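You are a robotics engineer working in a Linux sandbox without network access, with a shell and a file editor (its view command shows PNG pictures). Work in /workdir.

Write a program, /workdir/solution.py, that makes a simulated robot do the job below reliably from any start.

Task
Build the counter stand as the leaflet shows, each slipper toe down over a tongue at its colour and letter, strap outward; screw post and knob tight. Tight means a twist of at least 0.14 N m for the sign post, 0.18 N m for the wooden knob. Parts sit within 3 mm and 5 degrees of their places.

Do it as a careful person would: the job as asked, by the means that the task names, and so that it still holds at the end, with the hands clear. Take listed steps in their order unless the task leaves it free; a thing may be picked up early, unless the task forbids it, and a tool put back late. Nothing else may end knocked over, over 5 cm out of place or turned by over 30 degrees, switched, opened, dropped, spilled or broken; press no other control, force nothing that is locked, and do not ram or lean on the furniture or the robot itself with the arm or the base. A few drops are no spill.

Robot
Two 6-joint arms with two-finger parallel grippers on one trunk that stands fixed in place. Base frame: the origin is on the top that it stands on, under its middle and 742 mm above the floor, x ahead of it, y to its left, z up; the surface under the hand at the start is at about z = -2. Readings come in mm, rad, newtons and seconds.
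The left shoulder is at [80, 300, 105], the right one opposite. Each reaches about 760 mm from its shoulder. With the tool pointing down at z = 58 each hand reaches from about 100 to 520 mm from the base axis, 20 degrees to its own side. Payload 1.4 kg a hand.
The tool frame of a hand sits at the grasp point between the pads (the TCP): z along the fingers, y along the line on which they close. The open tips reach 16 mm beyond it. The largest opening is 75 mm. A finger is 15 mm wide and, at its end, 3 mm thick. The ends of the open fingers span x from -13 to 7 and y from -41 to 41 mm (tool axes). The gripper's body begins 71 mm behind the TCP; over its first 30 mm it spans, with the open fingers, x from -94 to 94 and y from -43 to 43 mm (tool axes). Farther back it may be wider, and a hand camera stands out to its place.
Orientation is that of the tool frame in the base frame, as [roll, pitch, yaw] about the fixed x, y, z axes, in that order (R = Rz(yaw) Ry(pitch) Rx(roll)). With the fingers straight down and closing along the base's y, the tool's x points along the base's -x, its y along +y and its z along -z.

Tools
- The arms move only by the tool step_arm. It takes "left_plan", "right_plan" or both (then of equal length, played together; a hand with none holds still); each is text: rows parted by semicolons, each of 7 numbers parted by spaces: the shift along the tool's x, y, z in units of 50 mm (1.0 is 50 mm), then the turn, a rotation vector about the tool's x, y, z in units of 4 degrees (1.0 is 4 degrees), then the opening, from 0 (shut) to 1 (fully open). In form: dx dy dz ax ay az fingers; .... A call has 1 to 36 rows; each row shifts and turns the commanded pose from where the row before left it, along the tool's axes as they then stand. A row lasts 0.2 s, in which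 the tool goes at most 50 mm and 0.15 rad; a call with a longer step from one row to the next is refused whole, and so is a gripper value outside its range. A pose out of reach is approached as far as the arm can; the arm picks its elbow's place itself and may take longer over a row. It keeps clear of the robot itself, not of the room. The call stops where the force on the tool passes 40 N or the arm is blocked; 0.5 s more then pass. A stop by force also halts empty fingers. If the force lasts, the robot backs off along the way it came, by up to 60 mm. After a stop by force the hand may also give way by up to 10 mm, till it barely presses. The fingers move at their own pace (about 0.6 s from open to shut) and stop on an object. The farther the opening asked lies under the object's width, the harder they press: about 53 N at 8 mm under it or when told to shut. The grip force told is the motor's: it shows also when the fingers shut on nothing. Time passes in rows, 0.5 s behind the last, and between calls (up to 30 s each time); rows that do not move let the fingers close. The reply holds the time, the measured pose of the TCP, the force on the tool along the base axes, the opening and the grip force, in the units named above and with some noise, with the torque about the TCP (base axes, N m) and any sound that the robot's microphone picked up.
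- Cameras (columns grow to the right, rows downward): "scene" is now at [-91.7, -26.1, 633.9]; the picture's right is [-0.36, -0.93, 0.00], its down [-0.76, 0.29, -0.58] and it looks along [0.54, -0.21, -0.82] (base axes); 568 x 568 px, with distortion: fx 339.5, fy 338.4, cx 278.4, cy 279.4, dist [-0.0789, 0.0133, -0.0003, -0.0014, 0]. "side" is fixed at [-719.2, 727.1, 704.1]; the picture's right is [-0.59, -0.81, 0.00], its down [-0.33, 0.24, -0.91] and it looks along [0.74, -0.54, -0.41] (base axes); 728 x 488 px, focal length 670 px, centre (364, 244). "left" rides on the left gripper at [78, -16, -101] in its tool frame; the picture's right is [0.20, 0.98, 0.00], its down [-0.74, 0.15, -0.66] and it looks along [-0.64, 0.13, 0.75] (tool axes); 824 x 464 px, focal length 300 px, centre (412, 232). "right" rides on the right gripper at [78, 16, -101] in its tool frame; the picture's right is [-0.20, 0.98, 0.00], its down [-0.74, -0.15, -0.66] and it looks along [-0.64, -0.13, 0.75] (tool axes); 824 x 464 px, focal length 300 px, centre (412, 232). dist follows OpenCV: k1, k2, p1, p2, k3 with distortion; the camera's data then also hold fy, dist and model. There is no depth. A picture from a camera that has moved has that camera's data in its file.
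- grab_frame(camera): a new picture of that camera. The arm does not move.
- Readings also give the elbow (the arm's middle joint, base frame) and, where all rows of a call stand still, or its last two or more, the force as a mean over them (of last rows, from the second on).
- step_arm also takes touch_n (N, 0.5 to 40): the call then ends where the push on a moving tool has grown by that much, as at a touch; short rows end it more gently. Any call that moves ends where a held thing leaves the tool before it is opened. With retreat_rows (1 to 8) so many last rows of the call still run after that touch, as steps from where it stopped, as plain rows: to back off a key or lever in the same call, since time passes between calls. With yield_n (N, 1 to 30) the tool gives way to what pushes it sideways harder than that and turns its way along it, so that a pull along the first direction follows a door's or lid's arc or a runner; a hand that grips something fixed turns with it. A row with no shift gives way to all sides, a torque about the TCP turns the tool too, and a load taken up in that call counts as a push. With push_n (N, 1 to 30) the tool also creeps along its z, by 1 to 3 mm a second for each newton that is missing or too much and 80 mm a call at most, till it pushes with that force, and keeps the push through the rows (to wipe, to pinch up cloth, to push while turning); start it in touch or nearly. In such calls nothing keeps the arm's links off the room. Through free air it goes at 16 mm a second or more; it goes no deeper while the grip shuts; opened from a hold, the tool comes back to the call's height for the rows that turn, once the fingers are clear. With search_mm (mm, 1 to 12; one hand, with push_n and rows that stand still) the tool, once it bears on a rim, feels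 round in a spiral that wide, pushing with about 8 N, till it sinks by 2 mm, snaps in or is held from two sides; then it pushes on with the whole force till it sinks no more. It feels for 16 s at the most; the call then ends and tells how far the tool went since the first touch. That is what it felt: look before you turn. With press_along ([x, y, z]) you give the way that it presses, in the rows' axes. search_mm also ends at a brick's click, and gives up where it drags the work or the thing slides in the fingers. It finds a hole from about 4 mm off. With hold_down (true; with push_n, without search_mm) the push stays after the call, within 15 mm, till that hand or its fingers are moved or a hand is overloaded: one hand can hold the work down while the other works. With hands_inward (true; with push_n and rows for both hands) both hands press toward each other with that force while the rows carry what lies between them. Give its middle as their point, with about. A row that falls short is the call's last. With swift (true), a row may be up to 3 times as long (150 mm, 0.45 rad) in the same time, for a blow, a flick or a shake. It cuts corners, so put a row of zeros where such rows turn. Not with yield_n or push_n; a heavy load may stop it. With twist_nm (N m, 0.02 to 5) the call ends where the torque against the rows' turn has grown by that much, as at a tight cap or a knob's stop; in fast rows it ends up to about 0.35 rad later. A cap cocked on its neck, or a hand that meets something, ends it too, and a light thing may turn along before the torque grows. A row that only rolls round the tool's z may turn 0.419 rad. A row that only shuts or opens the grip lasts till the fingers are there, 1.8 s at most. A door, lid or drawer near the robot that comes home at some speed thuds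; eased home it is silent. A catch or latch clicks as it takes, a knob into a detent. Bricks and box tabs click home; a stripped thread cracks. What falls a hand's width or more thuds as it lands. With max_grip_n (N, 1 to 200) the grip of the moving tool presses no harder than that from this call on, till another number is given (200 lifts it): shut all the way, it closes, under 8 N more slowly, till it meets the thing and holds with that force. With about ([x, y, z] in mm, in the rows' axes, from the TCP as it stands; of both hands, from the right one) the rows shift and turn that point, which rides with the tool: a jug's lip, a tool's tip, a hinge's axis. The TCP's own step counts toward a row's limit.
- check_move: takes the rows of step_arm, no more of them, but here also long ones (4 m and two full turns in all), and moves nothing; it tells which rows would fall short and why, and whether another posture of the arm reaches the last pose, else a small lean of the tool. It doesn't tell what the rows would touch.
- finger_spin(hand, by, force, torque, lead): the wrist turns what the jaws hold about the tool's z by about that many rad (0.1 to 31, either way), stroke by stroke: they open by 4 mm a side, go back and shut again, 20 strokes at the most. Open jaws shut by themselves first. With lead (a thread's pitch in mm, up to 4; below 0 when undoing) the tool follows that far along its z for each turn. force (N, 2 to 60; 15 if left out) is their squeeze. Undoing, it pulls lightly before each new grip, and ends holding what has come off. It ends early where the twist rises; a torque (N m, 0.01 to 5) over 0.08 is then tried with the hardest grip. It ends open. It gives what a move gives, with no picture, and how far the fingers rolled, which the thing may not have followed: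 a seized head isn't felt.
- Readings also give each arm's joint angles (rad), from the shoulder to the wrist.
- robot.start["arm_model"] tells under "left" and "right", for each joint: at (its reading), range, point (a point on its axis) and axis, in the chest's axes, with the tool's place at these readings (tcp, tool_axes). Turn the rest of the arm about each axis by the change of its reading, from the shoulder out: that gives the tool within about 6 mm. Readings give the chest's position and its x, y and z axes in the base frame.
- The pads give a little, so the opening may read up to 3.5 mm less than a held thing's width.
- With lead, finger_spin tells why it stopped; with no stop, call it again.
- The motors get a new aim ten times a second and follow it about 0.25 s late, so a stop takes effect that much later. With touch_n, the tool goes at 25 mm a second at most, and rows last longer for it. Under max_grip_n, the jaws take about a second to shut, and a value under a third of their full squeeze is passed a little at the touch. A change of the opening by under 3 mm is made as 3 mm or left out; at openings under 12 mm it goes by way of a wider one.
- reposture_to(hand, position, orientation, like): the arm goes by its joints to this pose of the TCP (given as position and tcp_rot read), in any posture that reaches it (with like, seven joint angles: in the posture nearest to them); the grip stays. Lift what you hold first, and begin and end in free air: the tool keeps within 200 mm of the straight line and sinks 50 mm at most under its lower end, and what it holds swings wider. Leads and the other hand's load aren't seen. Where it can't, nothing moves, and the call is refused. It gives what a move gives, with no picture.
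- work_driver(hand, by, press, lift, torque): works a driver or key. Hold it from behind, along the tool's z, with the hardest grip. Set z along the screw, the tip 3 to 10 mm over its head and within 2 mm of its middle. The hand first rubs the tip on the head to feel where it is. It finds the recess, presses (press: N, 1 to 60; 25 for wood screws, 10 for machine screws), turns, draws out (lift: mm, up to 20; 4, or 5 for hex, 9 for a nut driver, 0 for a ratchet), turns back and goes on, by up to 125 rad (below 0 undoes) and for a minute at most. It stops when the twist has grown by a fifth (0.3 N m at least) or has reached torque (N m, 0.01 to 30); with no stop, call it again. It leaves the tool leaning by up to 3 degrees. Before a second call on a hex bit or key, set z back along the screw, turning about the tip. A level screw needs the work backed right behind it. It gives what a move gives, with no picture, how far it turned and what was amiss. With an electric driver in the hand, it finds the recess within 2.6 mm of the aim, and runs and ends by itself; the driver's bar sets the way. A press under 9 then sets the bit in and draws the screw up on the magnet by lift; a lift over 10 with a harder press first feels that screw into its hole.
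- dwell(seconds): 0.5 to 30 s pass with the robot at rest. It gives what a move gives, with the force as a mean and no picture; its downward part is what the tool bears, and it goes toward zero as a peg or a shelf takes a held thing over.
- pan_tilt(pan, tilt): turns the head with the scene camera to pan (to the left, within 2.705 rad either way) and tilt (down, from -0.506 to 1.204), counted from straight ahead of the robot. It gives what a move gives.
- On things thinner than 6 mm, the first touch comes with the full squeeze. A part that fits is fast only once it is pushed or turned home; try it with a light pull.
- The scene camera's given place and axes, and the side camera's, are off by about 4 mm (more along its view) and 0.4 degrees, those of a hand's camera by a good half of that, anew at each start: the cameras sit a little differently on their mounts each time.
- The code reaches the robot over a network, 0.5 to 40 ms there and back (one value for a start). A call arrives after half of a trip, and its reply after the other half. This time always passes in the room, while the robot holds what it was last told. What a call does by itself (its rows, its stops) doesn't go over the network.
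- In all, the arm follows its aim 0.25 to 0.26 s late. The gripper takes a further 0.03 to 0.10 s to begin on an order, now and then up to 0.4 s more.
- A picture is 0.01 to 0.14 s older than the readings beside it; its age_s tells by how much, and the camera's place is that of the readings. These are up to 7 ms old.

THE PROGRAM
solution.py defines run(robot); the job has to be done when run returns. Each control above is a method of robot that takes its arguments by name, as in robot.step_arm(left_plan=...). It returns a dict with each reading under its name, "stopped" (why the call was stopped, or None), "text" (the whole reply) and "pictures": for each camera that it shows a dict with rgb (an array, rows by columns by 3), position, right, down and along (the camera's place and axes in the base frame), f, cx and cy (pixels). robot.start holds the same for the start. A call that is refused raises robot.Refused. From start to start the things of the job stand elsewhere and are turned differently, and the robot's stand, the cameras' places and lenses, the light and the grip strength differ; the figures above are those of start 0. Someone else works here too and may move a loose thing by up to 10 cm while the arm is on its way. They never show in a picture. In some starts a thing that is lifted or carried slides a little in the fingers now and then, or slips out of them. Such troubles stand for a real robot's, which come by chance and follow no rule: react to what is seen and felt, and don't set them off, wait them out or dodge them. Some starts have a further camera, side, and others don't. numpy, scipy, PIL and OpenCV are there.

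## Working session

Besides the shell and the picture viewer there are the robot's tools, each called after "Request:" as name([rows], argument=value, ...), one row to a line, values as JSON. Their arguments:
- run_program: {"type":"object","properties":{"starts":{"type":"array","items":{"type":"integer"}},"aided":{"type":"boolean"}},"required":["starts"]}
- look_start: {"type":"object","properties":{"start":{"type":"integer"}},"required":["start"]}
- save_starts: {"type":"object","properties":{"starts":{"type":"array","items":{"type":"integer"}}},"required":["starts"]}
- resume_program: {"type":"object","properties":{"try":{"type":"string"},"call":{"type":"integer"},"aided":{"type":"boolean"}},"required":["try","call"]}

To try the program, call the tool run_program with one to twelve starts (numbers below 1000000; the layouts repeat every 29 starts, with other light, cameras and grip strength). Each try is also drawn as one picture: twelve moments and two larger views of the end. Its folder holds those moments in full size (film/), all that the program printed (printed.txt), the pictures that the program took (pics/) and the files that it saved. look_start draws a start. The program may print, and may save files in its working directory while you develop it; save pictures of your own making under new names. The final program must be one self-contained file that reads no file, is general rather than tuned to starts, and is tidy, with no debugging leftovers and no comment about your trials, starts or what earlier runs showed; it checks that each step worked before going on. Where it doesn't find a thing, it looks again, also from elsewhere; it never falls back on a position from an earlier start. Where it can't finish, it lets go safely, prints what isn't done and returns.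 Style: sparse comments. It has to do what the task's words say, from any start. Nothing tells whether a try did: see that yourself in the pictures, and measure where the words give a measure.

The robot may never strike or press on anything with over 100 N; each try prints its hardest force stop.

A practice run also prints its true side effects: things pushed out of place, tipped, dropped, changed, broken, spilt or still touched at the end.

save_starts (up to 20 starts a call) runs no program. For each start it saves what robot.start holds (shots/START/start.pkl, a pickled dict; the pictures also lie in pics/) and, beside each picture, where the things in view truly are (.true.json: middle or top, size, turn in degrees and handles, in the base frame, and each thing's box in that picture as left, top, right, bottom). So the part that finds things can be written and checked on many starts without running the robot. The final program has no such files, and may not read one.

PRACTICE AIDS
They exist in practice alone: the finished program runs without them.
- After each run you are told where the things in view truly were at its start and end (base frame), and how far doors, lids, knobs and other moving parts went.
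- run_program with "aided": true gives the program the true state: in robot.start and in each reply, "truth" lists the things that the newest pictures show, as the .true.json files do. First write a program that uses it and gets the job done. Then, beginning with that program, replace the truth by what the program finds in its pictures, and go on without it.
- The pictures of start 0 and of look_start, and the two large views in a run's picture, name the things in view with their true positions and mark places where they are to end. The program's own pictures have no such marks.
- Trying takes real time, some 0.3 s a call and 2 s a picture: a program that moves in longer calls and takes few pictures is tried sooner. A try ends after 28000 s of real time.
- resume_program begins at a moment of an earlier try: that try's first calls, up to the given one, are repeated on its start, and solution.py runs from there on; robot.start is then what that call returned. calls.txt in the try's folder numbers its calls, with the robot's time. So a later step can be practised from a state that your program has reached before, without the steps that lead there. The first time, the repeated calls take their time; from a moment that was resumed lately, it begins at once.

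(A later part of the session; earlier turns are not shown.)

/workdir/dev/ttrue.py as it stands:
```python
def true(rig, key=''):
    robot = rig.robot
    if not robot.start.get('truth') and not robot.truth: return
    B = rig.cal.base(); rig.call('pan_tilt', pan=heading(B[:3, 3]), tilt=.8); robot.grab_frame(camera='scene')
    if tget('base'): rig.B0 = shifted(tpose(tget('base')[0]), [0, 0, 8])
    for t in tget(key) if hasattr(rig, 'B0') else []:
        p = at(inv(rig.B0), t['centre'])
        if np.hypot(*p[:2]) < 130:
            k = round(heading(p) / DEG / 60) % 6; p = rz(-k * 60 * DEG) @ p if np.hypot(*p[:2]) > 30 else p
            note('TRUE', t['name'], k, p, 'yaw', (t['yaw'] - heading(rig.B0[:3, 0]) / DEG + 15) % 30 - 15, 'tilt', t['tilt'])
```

```bash
cd /workdir/dev; wc -l *.py | tail -40; cat build.sh; cat lg.sh
```

```text
   396 carry.py
     1 cp.py
    72 devtools.py
   115 e.py
     4 ed.py
    47 f1.py
    59 f2.py
     6 f3.py
    14 f4.py
    20 f5.py
    96 geo.py
   441 job.py
    70 kin.py
    13 lay.py
    91 lib.py
     9 mkcp.py
   126 models.py
    15 mont.py
   229 parts.py
   157 plan.py
    11 q.py
    21 q2.py
    23 s1.py
    22 s2.py
    25 s3.py
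    25 s4.py
   266 scout.py
    96 see.py
    28 t10.py
     9 t12.py
     6 t13.py
     9 t14.py
    12 t15.py
    16 t16.py
    43 t17.py
    39 tboot.py
     6 tlib.py
    10 ttrue.py
   164 vis.py
  3390 total
cd /workdir/dev; for f in geo kin plan vis models parts see arm scout carry job; do [ -f $f.py ] && { cat $f.py; echo; echo; }; done > ../solution.py; cat devtools.py ttrue.py "$@" >> ../solution.py; echo "run = safe(run)" >> ../solution.py; python3 -m py_compile ../solution.py
# sh lg.sh RUN [t0 t1]
for r in /workdir/runs/$1; do echo $r; awk -v a=${2:-0} -v b=${3:-99999} '$1+0>=a && $1+0<=b' $r/log.txt | grep -v " pic \| base \| sight \| settle \|restored\|reply: stopped\| watch \| seek \| lean \| foot \| mount \| leaflet \| bring " | sed "s,; the commanded pose is now the measured one,,; s,(.* hand): ,," | cut -c1-150 | grep -v "^   *File\|^      "; done
```

```bash
cd /workdir/dev && ls ../runs | tail -5; grep -h BREAK ../runs/029_start38/log.txt; cat t17.py; cat lib.py
```

```text
028_start44
028_start51
029_start35
029_start38
029_start47
1288.8 BREAK post 3.02 -0.30 77.00 129.00
1290.8 BREAK post 7.06 -0.33 81.00 129.00
1292.7 BREAK post 11.06 -0.16 85.00 129.00
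1294.7 BREAK post 15.19 -0.19 89.00 129.00
1296.6 BREAK post 19.48 -0.23 93.00 129.00
1298.4 BREAK post 22.92 -0.12 97.00 129.00
1300.3 BREAK post 27.16 -0.09 101.00 129.00
1302.3 BREAK post 31.42 -0.13 105.00 129.00
1304.0 BREAK post 35.62 -0.07 110.00 129.00
1305.8 BREAK post 39.77 -0.08 114.00 129.00
_follow, _DROPPED = Arm.follow, set()
def _follow2(self, way):
    t = self.held
    if t and type(t) not in _DROPPED:
        _DROPPED.add(type(t))
        qs = np.vstack([np.linspace(a, b, int(travel(a, b) / 40) + 2)[1:] for a, b in zip(way, way[1:])])
        self.send(self.aims_for(qs[:int(len(qs) * self.rig.rng.uniform(.25, .8)) + 1]))
        note('TEST DROP', t.name, at(t.place, t.middle))
        self.jaws(t.width + 20); self.jaws(0); self.lose()
    return _follow(self, way)
Arm.follow = _follow2

def breakaway(job, thing, home, height):
    rig = job.rig; A = job.stand(z=home); gap = thing.widths[0] + 18
    arm, G, hi, lo, entry, way = job.wrench(thing, job.stand(z=home + 1), height)
    job.make_room(arm, A, G, hi, lo); arm.opening, arm.turned = gap, entry
    job.approach(arm, A @ pose(rz(entry)) @ G, way); arm.line(A @ pose(rz(entry)) @ G, 10)
    a = (hi + lo) / 2 - 20 * DEG
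    job.swing(arm, A, G, a); arm.grip(200, 2)
    for k in range(1, 11):
        job.swing(arm, A, G, a + k * 4 * DEG, .03); rig.robot.grab_frame(camera=arm.name)
        note('BREAK', thing.name, (arm.turned - a) / DEG, arm.torque[2], *[t['yaw'] for t in tget('post') + tget('knob')])
    arm.jaws(gap); job.swing(arm, A, G, entry); job.withdraw(arm, way)

def run(robot):
    rig = restore(robot) if '_CP' in globals() else Rig(robot)
    job = Job(rig); done = getattr(rig, 'done', 0); th = rig.things
    job.tongues, job.slippers = ({k: th[n] for k, n in d.items()} for d in getattr(rig, 'jobstate', ({}, {})))
    steps = [('look', job.survey, ()), ('tongue', job.set_tongue, (2,)), ('teal', job.set_slipper, (2,)), ('post', job.set_post, ()),
             ('post', breakaway, (job, th['post'], 0, 174)), ('post', job.set_post, ()), ('sign', job.set_sign, ()), ('knob', job.set_knob, ()),
             ('knob', breakaway, (job, th['knob'], 240, 24))]
    if done: _DROPPED.update(rig.dropped and [globals()[n] for n in rig.dropped] or [])
    for i, (name, step, a) in enumerate(steps):
        if i < done: continue
        rig.tag, rig.done, rig.jobstate = name, i, [{k: t.name for k, t in d.items()} for d in (job.tongues, job.slippers)]
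        rig.dropped = [t.__name__ for t in _DROPPED]
        checkpoint(rig, '%s cpu %d' % (name, time.process_time()))
        if name == 'teal' and not job.tongues[2].mounted: continue
        reason = job.attempt(step, a)
        true(rig, name)
        if reason: print('STOP', name, reason); job.clear_hands()
        if reason and i > 2: break
    job.clear_hands(); note('END'); true(rig)
import os,sys,pickle,glob,time
for _f in 'geo kin plan vis models parts see arm scout carry job'.split():
    _p=f'/workdir/dev/{_f}.py'
    if os.path.exists(_p): exec(compile(open(_p).read(),_p,'exec'))
from PIL import Image
np.set_printoptions(precision=2,suppress=True,linewidth=170)
def save(a,name='a'):
    Image.fromarray(np.clip(a,0,255).astype(np.uint8)).save(f'/workdir/v/{name}.jpg',quality=92)
def tile(ims,cols):
    h=max(i.shape[0] for i in ims);w=max(i.shape[1] for i in ims)
    M=np.zeros(((len(ims)+cols-1)//cols*h,cols*w,3),np.uint8)
    for k,i in enumerate(ims):
        if i.ndim==2: i=np.dstack([i]*3)
        M[k//cols*h:k//cols*h+i.shape[0],k%cols*w:k%cols*w+i.shape[1]]=np.clip(i,0,255)
    return M
def tget(tr,n): return [t for t in tr if n in t['name']]
def tpose(t): return pose(rz(t['yaw']*DEG),t['centre'])
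def draw(v,fit=None,k=0,C=None,outline=None,T=None,S=1,img=None,col=(0,255,0)):
    im=cv2.resize(np.clip(v.rgb*np.where(v.hidden,.8,1)[...,None],0,255).astype(np.uint8),None,fx=S,fy=S,interpolation=cv2.INTER_CUBIC) if img is None else img
    C=v.T if C is None else C
    if T is None and fit is not None: T=fit.T
    def dots(uv,c):
        for u in np.clip((uv+.5)*S-.5,-99,9999): cv2.circle(im,tuple(u.round().astype(int)),1 if S>1 else 0,c,-1)
    if outline:
        M=inv(C)@T
        for g in outline(inv(M)[:3,3]): dots(v.pixels(at(M,g[1])),col)
    if fit is not None: dots(fit.hits,(255,0,0))
    return im
def rdir(run): return sorted(glob.glob(f'/workdir/runs/{run}*'),key=len)[0]
def load(run,n=None):
    f=run if n is None else rdir(run)+f'/views/{n:04d}.pkl'
    d=pickle.load(open(f,'rb')); d['pic']['rgb']=cv2.imdecode(d['pic']['rgb'],1)
    v=View(d['pic'],d['cast']); v.T=d['T']; v.d=d; v.n=int(f[-8:-4])
    if d['cam']!='scene':
        a=d['arms'][d['cam']]
        for h in hand_hulls(1 if d['cam']=='right' else -1,a['gap']): v.hide(at(inv(a['mount']),h))
    return v
def tagged(run,tag):
    return [f for f in sorted(glob.glob(rdir(run)+'/views/*.pkl')) if tag in pickle.load(open(f,'rb'))['tag']]
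def sends(run):
    f=open(rdir(run)+'/sends.pkl','rb'); S=[]
    while True:
        try: S.append(pickle.load(f))
        except EOFError: return S
def plot(series,w=400,h=260,title=''):
    im=np.full((h,w,3),255,np.uint8); X=np.concatenate([s[0] for s in series]);Y=np.concatenate([s[1] for s in series])
    x0,x1,y0,y1=X.min(),X.max()+1e-9,Y.min(),Y.max()+1e-9
    f=lambda x,y:(int(30+(x-x0)/(x1-x0)*(w-40)),int(h-18-(y-y0)/(y1-y0)*(h-36)))
    if y0<0<y1: cv2.line(im,f(x0,0),f(x1,0),(180,180,180))
    for k,s in enumerate(series):
        for x,y in zip(*s[:2]): cv2.circle(im,f(x,y),2,[(255,0,0),(0,0,255),(0,160,0),(200,120,0),(160,0,160),(0,160,160)][k%6],-1)
    for t,p in ((title,(w//3,12)),('%.3g'%y1,(0,20)),('%.3g'%y0,(0,h-20)),('%.3g'%x0,(25,h-3)),('%.3g'%x1,(w-45,h-3))): cv2.putText(im,t,p,0,.38,(0,0,0))
    return im

_TH={}
def mk(k,s):
    if k not in _TH: _TH[k]=Rack([]) if k=='rack' else Tongue(k) if 'tongue' in k else Slipper(k,k.split()[0]) if ' ' in k else globals()[k.capitalize()]()
    t=_TH[k]
    if s.get('foot'): t.shape(t.model(t.colour,s['foot']))
    return t
def placed(v,k):
    s=v.d['things'][k]; return v.d['arms'][s['hand']]['T']@s['grip'] if s['hand'] else s['T']
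def show(run,ns,names=(),cols=2,name='a',scale=1):
    ims=[]
    for n in ns:
        v=load(run,n); im=draw(v,outline=base_outline([]),T=v.d['base'])
        for k in names: im=draw(v,outline=mk(k,v.d['things'][k]).outline,T=placed(v,k),img=im)
        cv2.putText(im,'%d %s'%(n,v.d['cam']),(5,18),0,.6,(255,255,0),2); ims.append(cv2.resize(im,None,fx=scale,fy=scale,interpolation=cv2.INTER_AREA))
    save(tile(ims,cols),name)
def zoom(run,ns,names,centre,half=70,S=4,cols=2,name='a',raw=False):
    ims=[]
    for n in ns:
        v=load(run,n); im=draw(v,S=S) if raw else draw(v,outline=base_outline([]),T=v.d['base'],S=S)
        for k in names: im=draw(v,outline=mk(k,v.d['things'][k]).outline,T=placed(v,k),img=im,S=S)
        c=np.clip(v.project(centre(v)).round().astype(int),half,[v.w-half,v.h-half])
        im=im[(c[1]-half)*S:(c[1]+half)*S,(c[0]-half)*S:(c[0]+half)*S].copy()
        cv2.putText(im,'%d %s'%(n,v.d['cam']),(5,18),0,.6,(255,255,0),2); ims.append(im)
    save(tile(ims,cols),name)
def cpload(run,n): return pickle.load(open(rdir(run)+f'/cp{n}.pkl','rb'))
def rigat(run,n):
    d=cpload(run,n); st=pickle.load(open('/workdir/shots/0/start.pkl','rb'))
    class R: start=st; Refused=KeyError
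    rig=Rig(R); vars(rig.cal).update(d['cal']); vars(rig).update(d['rig'])
    for a,s in zip(rig.arms,d['arms']): vars(a.drive).update(s.pop('drive')); vars(a).update(s); a.set_limits(); a.chain.stance=a.stance()
    for k,s in d['things'].items():
        kind,hand=s.pop('kind'),s.pop('hand'); t=rig.things[k]; seats=s.pop('seats'); s.pop('misses',0); vars(t).update(s)
        if kind=='Slipper': t.wear(t.foot)
        if kind=='Rack': t.fill({rig.things[n]:T for n,T in seats.items()})
        if hand: t.hand=rig.arms[hand=='right']; t.hand.held=t
    job=Job(rig); job.tongues,job.slippers=({k:rig.things[n] for k,n in d.items()} for d in getattr(rig,'jobstate',({},{})))
    return rig,job
```

```bash
cd /workdir/dev && cat job.py
```

```text
# The leaflet's steps.

class Job(Carrier):
    def __init__(self, rig):
        super().__init__(rig)
        self.tongues, self.slippers = {}, {}

    def stand(self, k=0, r=0.0, z=0.0, turn=0.0):
        return self.rig.cal.base() @ pose(rz((60 * k + turn) * DEG), polar(60 * k * DEG) * r + z * UP)

    def hover(self, thing, goals, lo, hi, target=None):
        """Hold the thing over one of the goals with both cameras on it; lo and hi bound the part of it that matters."""
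        for _ in range(3):
            goal, way = self.bring(thing, goals)
            arm = thing.hand
            low = goal.T @ inv(thing.grip)
            q = arm.chain.ik(np.array([shifted(low, goal.rise * UP), low, backed(low, way, 50)]))[0]
            self.travel(arm, q[0])
            self.watch(arm, at(thing.place, corners(lo, hi)), [thing.name, target and target.name], q)
            if target:
                self.rig.loosen(target, np.multiply(target.play[0], [0.6, 0.6, 0.1, 0.6, 0.4, 0.4]), target.play[1])
            self.check_held(thing, beside=target)
            if self.place_costs(arm, thing, inv(thing.grip)[None], np.array([thing.width]), [goal], 2)[0][0, 0] < 20:
                return goal, way
        raise Trouble("the %s keeps shifting in the fingers" % thing.name)

    def move(self, thing, poses, pace):
        thing.hand.trace([T @ inv(thing.grip) for T in poses], pace)

    def mount(self, thing, T):
        """Measure where a part has come to rest on the stand."""
        thing.T, thing.mounted, thing.lost = T, True, False
        self.rig.loosen(thing, *thing.play)
        if not self.rig.observe(self.rig.arms, thing)[0] and not self.measure(thing, *thing.play):
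            thing.mounted, thing.lost, thing.home = False, True, None
            raise Trouble("the %s did not stay in its place" % thing.name)
        note("MOUNTED", thing.name, untwist(inv(T) @ thing.T) * [1, 1, 1, 57, 57, 57])

    def set_tongue(self, k):
        goals = [self.goal(self.stand(k, SLOT_R, -17, turn), 38) for turn in (90, -90)]
        rack = self.rig.things["rack"]
        if k not in self.tongues or self.tongues[k] in rack.seats:
            self.tongues[k] = min(rack.seats, key=lambda tongue: self.pick_costs(tongue, goals)[0].min())
        if not self.tongues[k].mounted:
            self.insert(self.tongues[k], goals)
        self.rig.free_slots.remove(k)

    def insert(self, tongue, goals):
        goal, way = self.hover(tongue, goals, [-18, 0, -18], [18, 0, 50])
        arm, tongue.home = tongue.hand, shifted(goal.T, -5 * UP)
        for attempt in range(10):
            mouth = shifted(goal.T, 17 * UP)
            self.move(tongue, [shifted(mouth, 9 * UP)], 5)
            arm.learn()
            self.check_held(tongue, STEADY)
            self.slot_in(tongue, shifted(goal.T, 17 * UP), attempt)
            note("slot", attempt, offset(tongue, mouth))
            if offset(tongue, mouth)[2] < -6:
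                self.move(tongue, [shifted(mouth, -22 * UP)], 3)
                if offset(tongue, mouth)[2] < -13:
                    break
        else:
            raise Trouble("the %s does not go into its slot" % tongue.name)
        self.release(tongue, way)
        self.mount(tongue, shifted(goal.T, -5 * UP))

    def feel(self, thing, way, sides, attempt, within):
        """Lead the thing by way(side, size), a list of poses with the force to bear at each, as far as there is room."""
        arm = thing.hand
        space = arm.space(hand_balls(arm.gap))

        def fits(stages):
            q, room = arm.chain.ik(np.array([T for T, _ in stages]) @ inv(thing.grip))
            return room.min() > 0 and space.clearance(q, 10).min() > 4

        for size in (1, 0.6, 0.25, 0):
            options = [way(side, size) for side in sides if not size or fits(way(side, size))]
            if options:
                poses, forces = zip(*options[attempt % len(options)])
                note("feel", size, len(options))
                self.move(thing, [shifted(poses[0], 4 * UP)], 7)
                trim = arm.settle(poses[0] @ inv(thing.grip), within, thing.grip[:3, 3], 4)
                return arm.trace([T @ inv(thing.grip) for T in poses[1:]], 2.2, forces[1:], thing.grip[:3, 3], trim)

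    def slot_in(self, tongue, mouth, attempt):
        """Drag one corner across the slot till it drops in, slide it to the slot's end and set the tongue upright."""
        def way(side, size):
            u, v = side
            corner = pose(p=[18 * u, 2 * v, 0])
            return [(mouth @ pose(p=[x * u, y * v, z]) @ corner @ pose(ry(tilt * u * size * DEG) @ rx(-lean * v * size * DEG)) @ inv(corner),
                     mouth[:3, :3] @ np.multiply(force, [u * size, v * size, -1]))
                    for x, y, z, tilt, lean, *force in ((-5, -2.3, 4, 8, 10, 0, 0, 0), (-5, -2.3, 0, 8, 10, 0, 0, 0), (-5, -2.3, -1, 8, 10, 0, 0, 1),
                                                        (-4, 0, -2, 8, 8, 0, 2, 1), (0, 0, -4, 8, 0, 2, 0.5, 1), (0, 0, -5, 0, 0, 1.5, 0, 1.5),
                                                        (0, 0, -11, 0, 0, 0, 0, 1.5))]

        self.feel(tongue, way, ((1, 1), (-1, -1), (1, -1), (-1, 1)), attempt, 2)

    def set_slipper(self, k):
        colour, foot = PLACES[k]
        if k not in self.slippers:
            pair = [t for t in self.rig.things.values() if isinstance(t, Slipper) and t.colour == colour]
            for slipper, side in zip(sorted(pair, key=lambda t: t.rightness), "LR"):
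                self.slippers[PLACES.index((colour, side))] = slipper
                slipper.rightness = 99 if side == "R" else -99
                slipper.wear(side)
        if not self.slippers[k].mounted:
            self.hang(self.slippers[k], k)
        self.rig.fixed["sagged slipper %d" % k] = self.slippers[k].solids(self.hanging(k, 0, 10, 6) @ pose(p=[0, -82, -20.5]))

    def hanging(self, k, height, sideways=0.0, outward=0.0):
        """The axes of a slipper over tongue k, at its toe; left to itself it leans outward and toward its little toe."""
        lean = rx(sideways * DEG * (1 if PLACES[k][1] == "R" else -1)) @ ry(outward * DEG)
        return self.stand(k, SLOT_R, height) @ pose(lean @ axes([1, 0, 0], -UP))

    def hang(self, slipper, k):
        tongue = self.tongues[k]
        goals = [self.goal(self.hanging(k, early) @ pose(p=[0, -82, -20]), 114 - early, early / 10) for early in (0, 15, 30, 45, 57)]
        goal, way = self.hover(slipper, goals, [-25, 20, 10], [25, 125, 25], tongue)
        arm = slipper.hand
        if slipper.width > 30 and arm.gap < 0.8 * slipper.width:
            arm.grip(5.5)

        def over(height, gap, *lean):
            tip = at(tongue.T, [0, 0, 122]) - self.stand(k, SLOT_R, 100)[:3, 3]
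            toe = shifted(self.hanging(k, height, *lean), tip * np.clip(height / 70, 0, 1))
            return toe @ pose(p=-at(slipper.strain, [0, 82, gap]))

        slipper.home = over(0, 20.5)
        for attempt in range(5):
            self.move(slipper, [over(110, 25)], 4)
            arm.learn()
            self.check_held(slipper, STEADY, tongue)
            self.move(slipper, [over(103, 25 + attempt), over(91, 25 + attempt), over(83, 18.5 - attempt), over(58, 19.5)], 2.5)
            miss = offset(slipper, over(58, 19.5))
            note("threading", miss, arm.force)
            self.check_held(slipper, STEADY, tongue)
            miss = at(inv(over(58, 19.5)), at(slipper.place, [0, 57, 20])) - [0, 57, 20]
            note("threaded", miss)
            if miss[1] > -8 and abs(miss[2]) < 7:
                break
            arm.line(shifted(arm.T, (50 + miss[1]) * UP), 5)
        else:
            raise Trouble("the %s does not go over its tongue" % slipper.name)
        height = 114 - goal.rise
        self.move(slipper, [over((58 + height) / 2, 20), over(height + 1, 20.5, 2.5)], 4)
        note("lowered", offset(slipper, over(0, 20.5)), arm.force)
        self.release(slipper, way)
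        self.mount(slipper, over(0, 20.5))

    def seat(self, thing, goal, top, depth, target=None):
        """Tip the hole in the thing's underside onto the pin that ends top above the goal, then set the thing upright."""
        def way(side, size):
            tip, D = shifted(goal.T, top * UP + polar(2.4 * attempt) * np.clip(0.5 * (attempt - 1), 0, 2.2)), rz(side * DEG)
            size = size * (1 if target else 0.35)
            return [(tip @ pose(D @ ry(tilt * size * DEG) @ D.T, D @ [x * size, 0, z]), tip[:3, :3] @ D @ [-pull * size, 0, -push])
                    for x, z, tilt, pull, push in ((1.5, 3, 8, 0, 0), (1.5, -1, 8, 0, 0), (1.5, -2, 8, 0, 0.5), (0, -2, 8, 1.3, 0.5),
                                                   (0, -3, 0, 0.6, 1), (0, -6, 0, 0, 0.5))]

        for attempt in range(12):
            self.move(thing, [shifted(goal.T, (top + 8) * UP)], 4)
            thing.hand.learn()
            self.check_held(thing, STEADY, target)
            self.feel(thing, way, (0, 180, 90, 270), attempt, 0.8)
            note("seat", attempt, offset(thing, goal.T) - top * UP, thing.hand.force)
            if offset(thing, goal.T)[2] < top - depth + 0.5:
                self.check_held(thing, STEADY, target)
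                note("seated?", offset(thing, goal.T) - top * UP)
                if offset(thing, goal.T)[2] < top - depth and np.hypot(*offset(thing, goal.T)[:2]) < 1.2 * depth:
                    return
        raise Trouble("the %s does not go onto its pin" % thing.name)

    def arc(self, arm, thing, A, G, gap, widest=True):
        """The widest or the nearest range of turns about the axis of A through which the arm can carry the grasp G."""
        angles = np.arange(-360, 361, 6) * DEG
        turns = np.tile(np.eye(4), (len(angles), 1, 1))
        turns[:, :3, :3] = spin(2, angles)
        q, room = arm.chain.ik(A @ turns @ G)
        ok = room > (0.12 if widest else 0.03)
        if ok.any():
            ok[ok] = arm.space(hand_balls(gap, 9), [thing.name], True).clearance(q[ok], 14) > (12 if widest else 9)
        runs, count = ndimage.label(ok)
        spans = [angles[runs == k + 1] for k in range(count)]
        span = max(spans, key=lambda a: len(a) if widest else -np.abs(a).min(), default=[0.0])
        return span[-1], span[0]

    def swing(self, arm, A, G, to, pace=0.135, **options):
        """Carry the grasp round the axis of A to that angle; tells why it stopped, and the angle reached."""
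        def angle():
            return arm.turned + wrap(heading((inv(A) @ arm.T @ inv(G))[:3, 0]) - arm.turned)

        start = angle()
        stop = arm.through([A @ pose(rz(start + (to - start) * s)) @ G for s in eased(abs(to - start), pace, 5 if options else 2)], **options)
        arm.turned = (start + to) / 2
        arm.turned = angle()
        return stop, arm.turned

    def make_room(self, arm, A, G, hi, lo):
        self.give_way(arm, arm.chain.ik(np.array([A @ pose(rz(a)) @ G for a in np.linspace(hi, lo, 12)]))[0], 30)

    def goals(self, thing):
        if isinstance(thing, Sign):
            return [self.goal(self.stand(z=192, turn=a), 76, 0 if a % 180 == 0 else 1.5) for a in range(0, 360, 30)]
        z = 6 if isinstance(thing, Post) else 248
        return [self.goal(self.stand(z=z, turn=a), 22, twist=70 * DEG) for a in range(0, 360, 15)]

    def start_thread(self, thing, depth, target=None):
        """Set the thing on its threaded pin, which enters it by depth, and turn it till it holds."""
        goal, way = self.hover(thing, self.goals(thing), [-13, -13, -110 if target else -20], [13, 13, 28 if target else 60], target)
        arm = thing.hand
        for _ in range(4):
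            self.seat(thing, goal, depth, 0.55 * depth, target)
            A, G = shifted(goal.T, -2 * UP), inv(thing.grip)
            lo = max(self.arc(arm, thing, shifted(goal.T, z * UP), G, thing.width + 12, False)[1] for z in (0, 8))
            self.make_room(arm, A, G, 0, lo)
            arm.turned, thing.mounted = 0, True
            self.swing(arm, A, G, lo, 0.1)
            before = offset(thing, goal.T)[2]
            arm.line(shifted(arm.T, 6.5 * UP), 2)
            thing.mounted = offset(thing, goal.T)[2] - before < 3
            note("thread", lo / DEG, before, offset(thing, goal.T)[2] - before, arm.force)
            if thing.mounted:
                arm.anchor()
                arm.let_go()
                arm.jaws(thing.width + 18)
                thing.T = shifted(goal.T, -0.5 * UP)
                self.rig.cal.shake_base(1)
                self.swing(arm, goal.T, G, 0)
                return self.withdraw(arm, way)
            self.swing(arm, shifted(goal.T, (depth + 4) * UP), G, 0, 0.1)
        raise Trouble("the thread of the %s does not catch" % thing.name)

    def wrench(self, thing, A, height):
        """The arm and grasp with the longest stroke round the thing, that stroke, and the angle and way to come in at."""
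        options, width = [], thing.widths[0]
        for arm in self.rig.arms:
            for G, _, _ in fan([0, 0, height], [0, 1, 0], -UP, thing.swings, width):
                hi, lo = self.arc(arm, thing, A, G, width + 18)
                angles = np.linspace(hi, lo, 9)
                cost, ways = price(arm, thing, np.array([A @ pose(rz(a)) @ G for a in angles]), np.full(9, width + 8), 0)
                options.append((cost.min() / 20 + lo - hi, arm, G, hi, lo, angles[cost.argmin()], ways[cost.argmin()]))
        best = min(options, key=lambda option: option[0])
        if best[0] > -20 * DEG:
            raise Trouble("no room to turn the %s" % thing.name)
        return best[1:]

    def screw(self, thing, home, height, torque):
        """Run the thing down in quick strokes, tighten it slowly, and try whether it then stands the torque."""
        rig, gap = self.rig, thing.widths[0] + 18
        start = at(inv(self.stand()), thing.T[:3, 3])[2]
        arm, G, hi, lo, entry, way = self.wrench(thing, self.stand(z=home + 1), height)
        note("SCREW", arm.name, G[:3, 2], G[2, 0], hi / DEG, lo / DEG, entry / DEG, start)
        A = self.stand(z=start)
        self.make_room(arm, A, G, hi, lo)
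        arm.opening, arm.turned = gap, entry
        self.approach(arm, A @ pose(rz(entry)) @ G, way)
        rig.loosen(thing, *thing.play)
        rig.observe([arm], thing)
        arm.line(self.stand(z=start) @ pose(rz(entry)) @ G, 10)

        def stroke(length, pace, limit):
            self.swing(arm, A, G, hi)
            arm.learn()
            arm.grip(200, 2)
            if abs(arm.gap - thing.widths[0]) > 6:
                raise Trouble("the fingers miss the %s" % thing.name)
            stop, reached = self.swing(arm, A, G, max(hi - length, lo), pace, twist_nm=limit)
            note("stroke", turns, limit, stop and stop[:17], (hi - reached) / DEG, arm.gap, arm.torque, arm.force)
            arm.jaws(gap)
            return "torque" in (stop or ""), hi - reached

        turns, tight = 0.0, False
        while not tight and turns < 10:
            A = self.stand(z=max(home, start - 1.25 * turns))
            stopped, angle = stroke(np.pi, 0.135, torque + 0.03)
            turns += max(angle, 1) / (2 * np.pi)
            if stopped:
                stroke(30 * DEG, 0.03, 0.3)
                stopped, angle = stroke(25 * DEG, 0.03, torque + 0.04)
                tight = stopped and angle < 12 * DEG
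        self.swing(arm, A, G, entry)
        self.withdraw(arm, way)
        rig.cal.shake_base(2)
        self.mount(thing, self.stand(z=home))
        if not tight or at(inv(self.stand()), thing.T[:3, 3])[2] > home + 2.5:
            raise Trouble("the %s does not get tight" % thing.name)

    def thread_sign(self, sign, post):
        goal, way = self.hover(sign, self.goals(sign), [-40, -10, -110], [40, 10, 50], post)
        sign.home = shifted(goal.T, -2 * UP)
        self.seat(sign, goal, 59, 3.5, post)
        for _ in range(8):
            z = offset(sign, goal.T)[2]
            note("sign down", offset(sign, goal.T), sign.hand.force)
            if z < 2:
                break
            rocking = [goal.T @ pose(rot(polar(a) * 1.5 * DEG * (a < 6)), max(z - 3.5 * a, -2) * UP) for a in np.arange(1, 5) * np.pi / 2]
            self.move(sign, rocking, 3)
        self.release(sign, way)
        self.mount(sign, shifted(goal.T, -2 * UP))

    def skew(self, sign):
        return wrap(2 * heading((inv(self.stand()) @ sign.T)[:3, 0])) / 2

    def align_sign(self, sign):
        """Turn the sign to a degree short of its place, since tightening the knob takes it along a little."""
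        rig, slack = self.rig, 0.0
        for _ in range(8):
            off = self.skew(sign) - DEG
            note("sign off", off / DEG, slack / DEG)
            if abs(off) < 1.5 * DEG:
                return
            off += np.sign(off) * slack
            for share in (1, 0.5, 0.25):
                stages = [sign.T @ pose(rz(-off * share * s)) for s in (0, 0.5, 1)]
                prices = [[price(arm, sign, T @ sign.grasps, sign.widths, 0) for T in stages] for arm in rig.arms]
                total = np.array([sum(cost for cost, _ in p) for p in prices]) + sign.costs + np.where(sign.widths > 30, np.inf, 0)
                if np.isfinite(total.min()):
                    break
            else:
                break
            k, g = np.unravel_index(total.argmin(), total.shape)
            arm, G = rig.arms[k], sign.grasps[g]
            arm.opening = opening(20)
            self.approach(arm, sign.T @ G, prices[k][0][1][g])
            rig.observe([arm], sign)
            A = sign.T
            if self.close_on(arm, A @ G, prices[k][0][1][g], 20, sign):
                arm.turned = 0
                sign.T = A @ pose(rz(self.swing(arm, A, G, -off * share, 0.06)[1]))
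                arm.jaws(opening(20))
                self.withdraw(arm, prices[k][2][1][g])
            self.mount(sign, sign.T)
            slack = np.clip(abs(off * share) - apart(A, sign.T)[1], 0, 4 * DEG)
        raise Trouble("the sign is not square to its place")

    def move_aside(self, thing):
        for _ in range(4):
            if thing.hand:
                self.put_down(thing, self.goals(thing))
            self.make_sure(thing)
            if self.prospect(thing, thing.T, [thing.costs] * 2) < MAKESHIFT + 5:
                return
            self.take(thing, self.goals(thing))

    def clear_way(self):
        """Move the sign and the knob now if the slippers on the stand would keep the hands from them."""
        for thing in (self.rig.things[name] for name in ("sign", "knob")):
            self.attempt(self.move_aside, (thing,))
            if thing.hand:
                self.put_down(thing)

    def set_post(self):
        post = self.rig.things["post"]
        if not post.mounted:
            self.start_thread(post, 6)
        self.screw(post, 0, 174, 0.14)

    def set_sign(self):
        sign = self.rig.things["sign"]
        if not sign.mounted:
            self.thread_sign(sign, self.rig.things["post"])
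        self.align_sign(sign)

    def set_knob(self):
        knob, sign = self.rig.things["knob"], self.rig.things["sign"]
        if not knob.mounted:
            self.start_thread(knob, 3, sign)
        for _ in range(3):
            self.screw(knob, 240, 24, 0.18)
            self.mount(sign, sign.T)
            if abs(self.skew(sign)) < 3.2 * DEG:
                return
            self.align_sign(sign)
        raise Trouble("the sign turns with the knob")

    def steps(self):
        yield "looking over the table", self.survey, ()
        for k in sorted(range(6), key=lambda k: -self.stand(k, SLOT_R)[0, 3]):
            yield "the tongue at %s %s" % PLACES[k], self.set_tongue, (k,)
        yield "making room round the stand", self.clear_way, ()
        for k in sorted(range(6), key=lambda k: ((k // 2 + 1) % 3, -self.stand(k, SLOT_R)[0, 3])):
            yield "the slipper at %s %s" % PLACES[k], self.set_slipper, (k,)
        yield "the post", self.set_post, ()
        yield "the sign", self.set_sign, ()
        yield "the knob", self.set_knob, ()

    def recover(self):
        """Free the hands, and see where a part that has left them has got to."""
        for arm in self.rig.arms:
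            if arm.held and arm.held.mounted:
                arm.let_go()
            for _ in range(2):
                if arm.space().clearance(arm.q)[0] < 4:
                    if not arm.held:
                        arm.jaws(max(arm.opening, arm.gap + 10))
                    self.withdraw(arm, int(bool(arm.held)))
        for thing in self.loose():
            if thing.lost and thing.source is not None:
                last, source, thing.source = thing.T, thing.source, None
                if thing.home is not None and np.hypot(*(last - thing.home)[:2, 3]) < 15:
                    with suppress(Trouble):
                        self.mount(thing, thing.home)
                elif np.hypot(*(last - source)[:2, 3]) < 15 and not thing.fallen:
                    thing.T, thing.lost = source, False
                    thing.lost = not self.measure(thing, [2, 2, 1, 1.5, 1.5, 3])
                if thing.lost:
                    thing.fallen = True
                    thing.T = pose(p=[*at(last, thing.middle)[:2], self.level(thing, last[:3, 3]) + 20]) @ pose(thing.rests[-1][:3, :3]) @ pose(p=-thing.middle)

    def attempt(self, step, arguments):
        for k in range(6):
            try:
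                if k:
                    self.recover()
                for arm in self.rig.arms:
                    if k in (2, 4) and arm.held:
                        self.put_down(arm.held)
                return step(*arguments)
            except (Trouble, self.rig.robot.Refused) as trouble:
                note("TROUBLE", trouble)
                reason = str(trouble)
        return reason

    def clear_hands(self):
        with suppress(Trouble, self.rig.robot.Refused):
            self.recover()
        for arm in sorted(self.rig.arms, key=lambda arm: not arm.held):
            with suppress(Trouble, self.rig.robot.Refused):
                if arm.held:
                    self.put_down(arm.held)
                arm.park()


def run(robot):
    job, reason = Job(Rig(robot)), None
    for name, step, arguments in job.steps():
        reason = reason or job.attempt(step, arguments)
        if reason:
            print("Not done:", name)
    job.clear_hands()
    print("Stopped: " + reason if reason else "The stand is built.")
```

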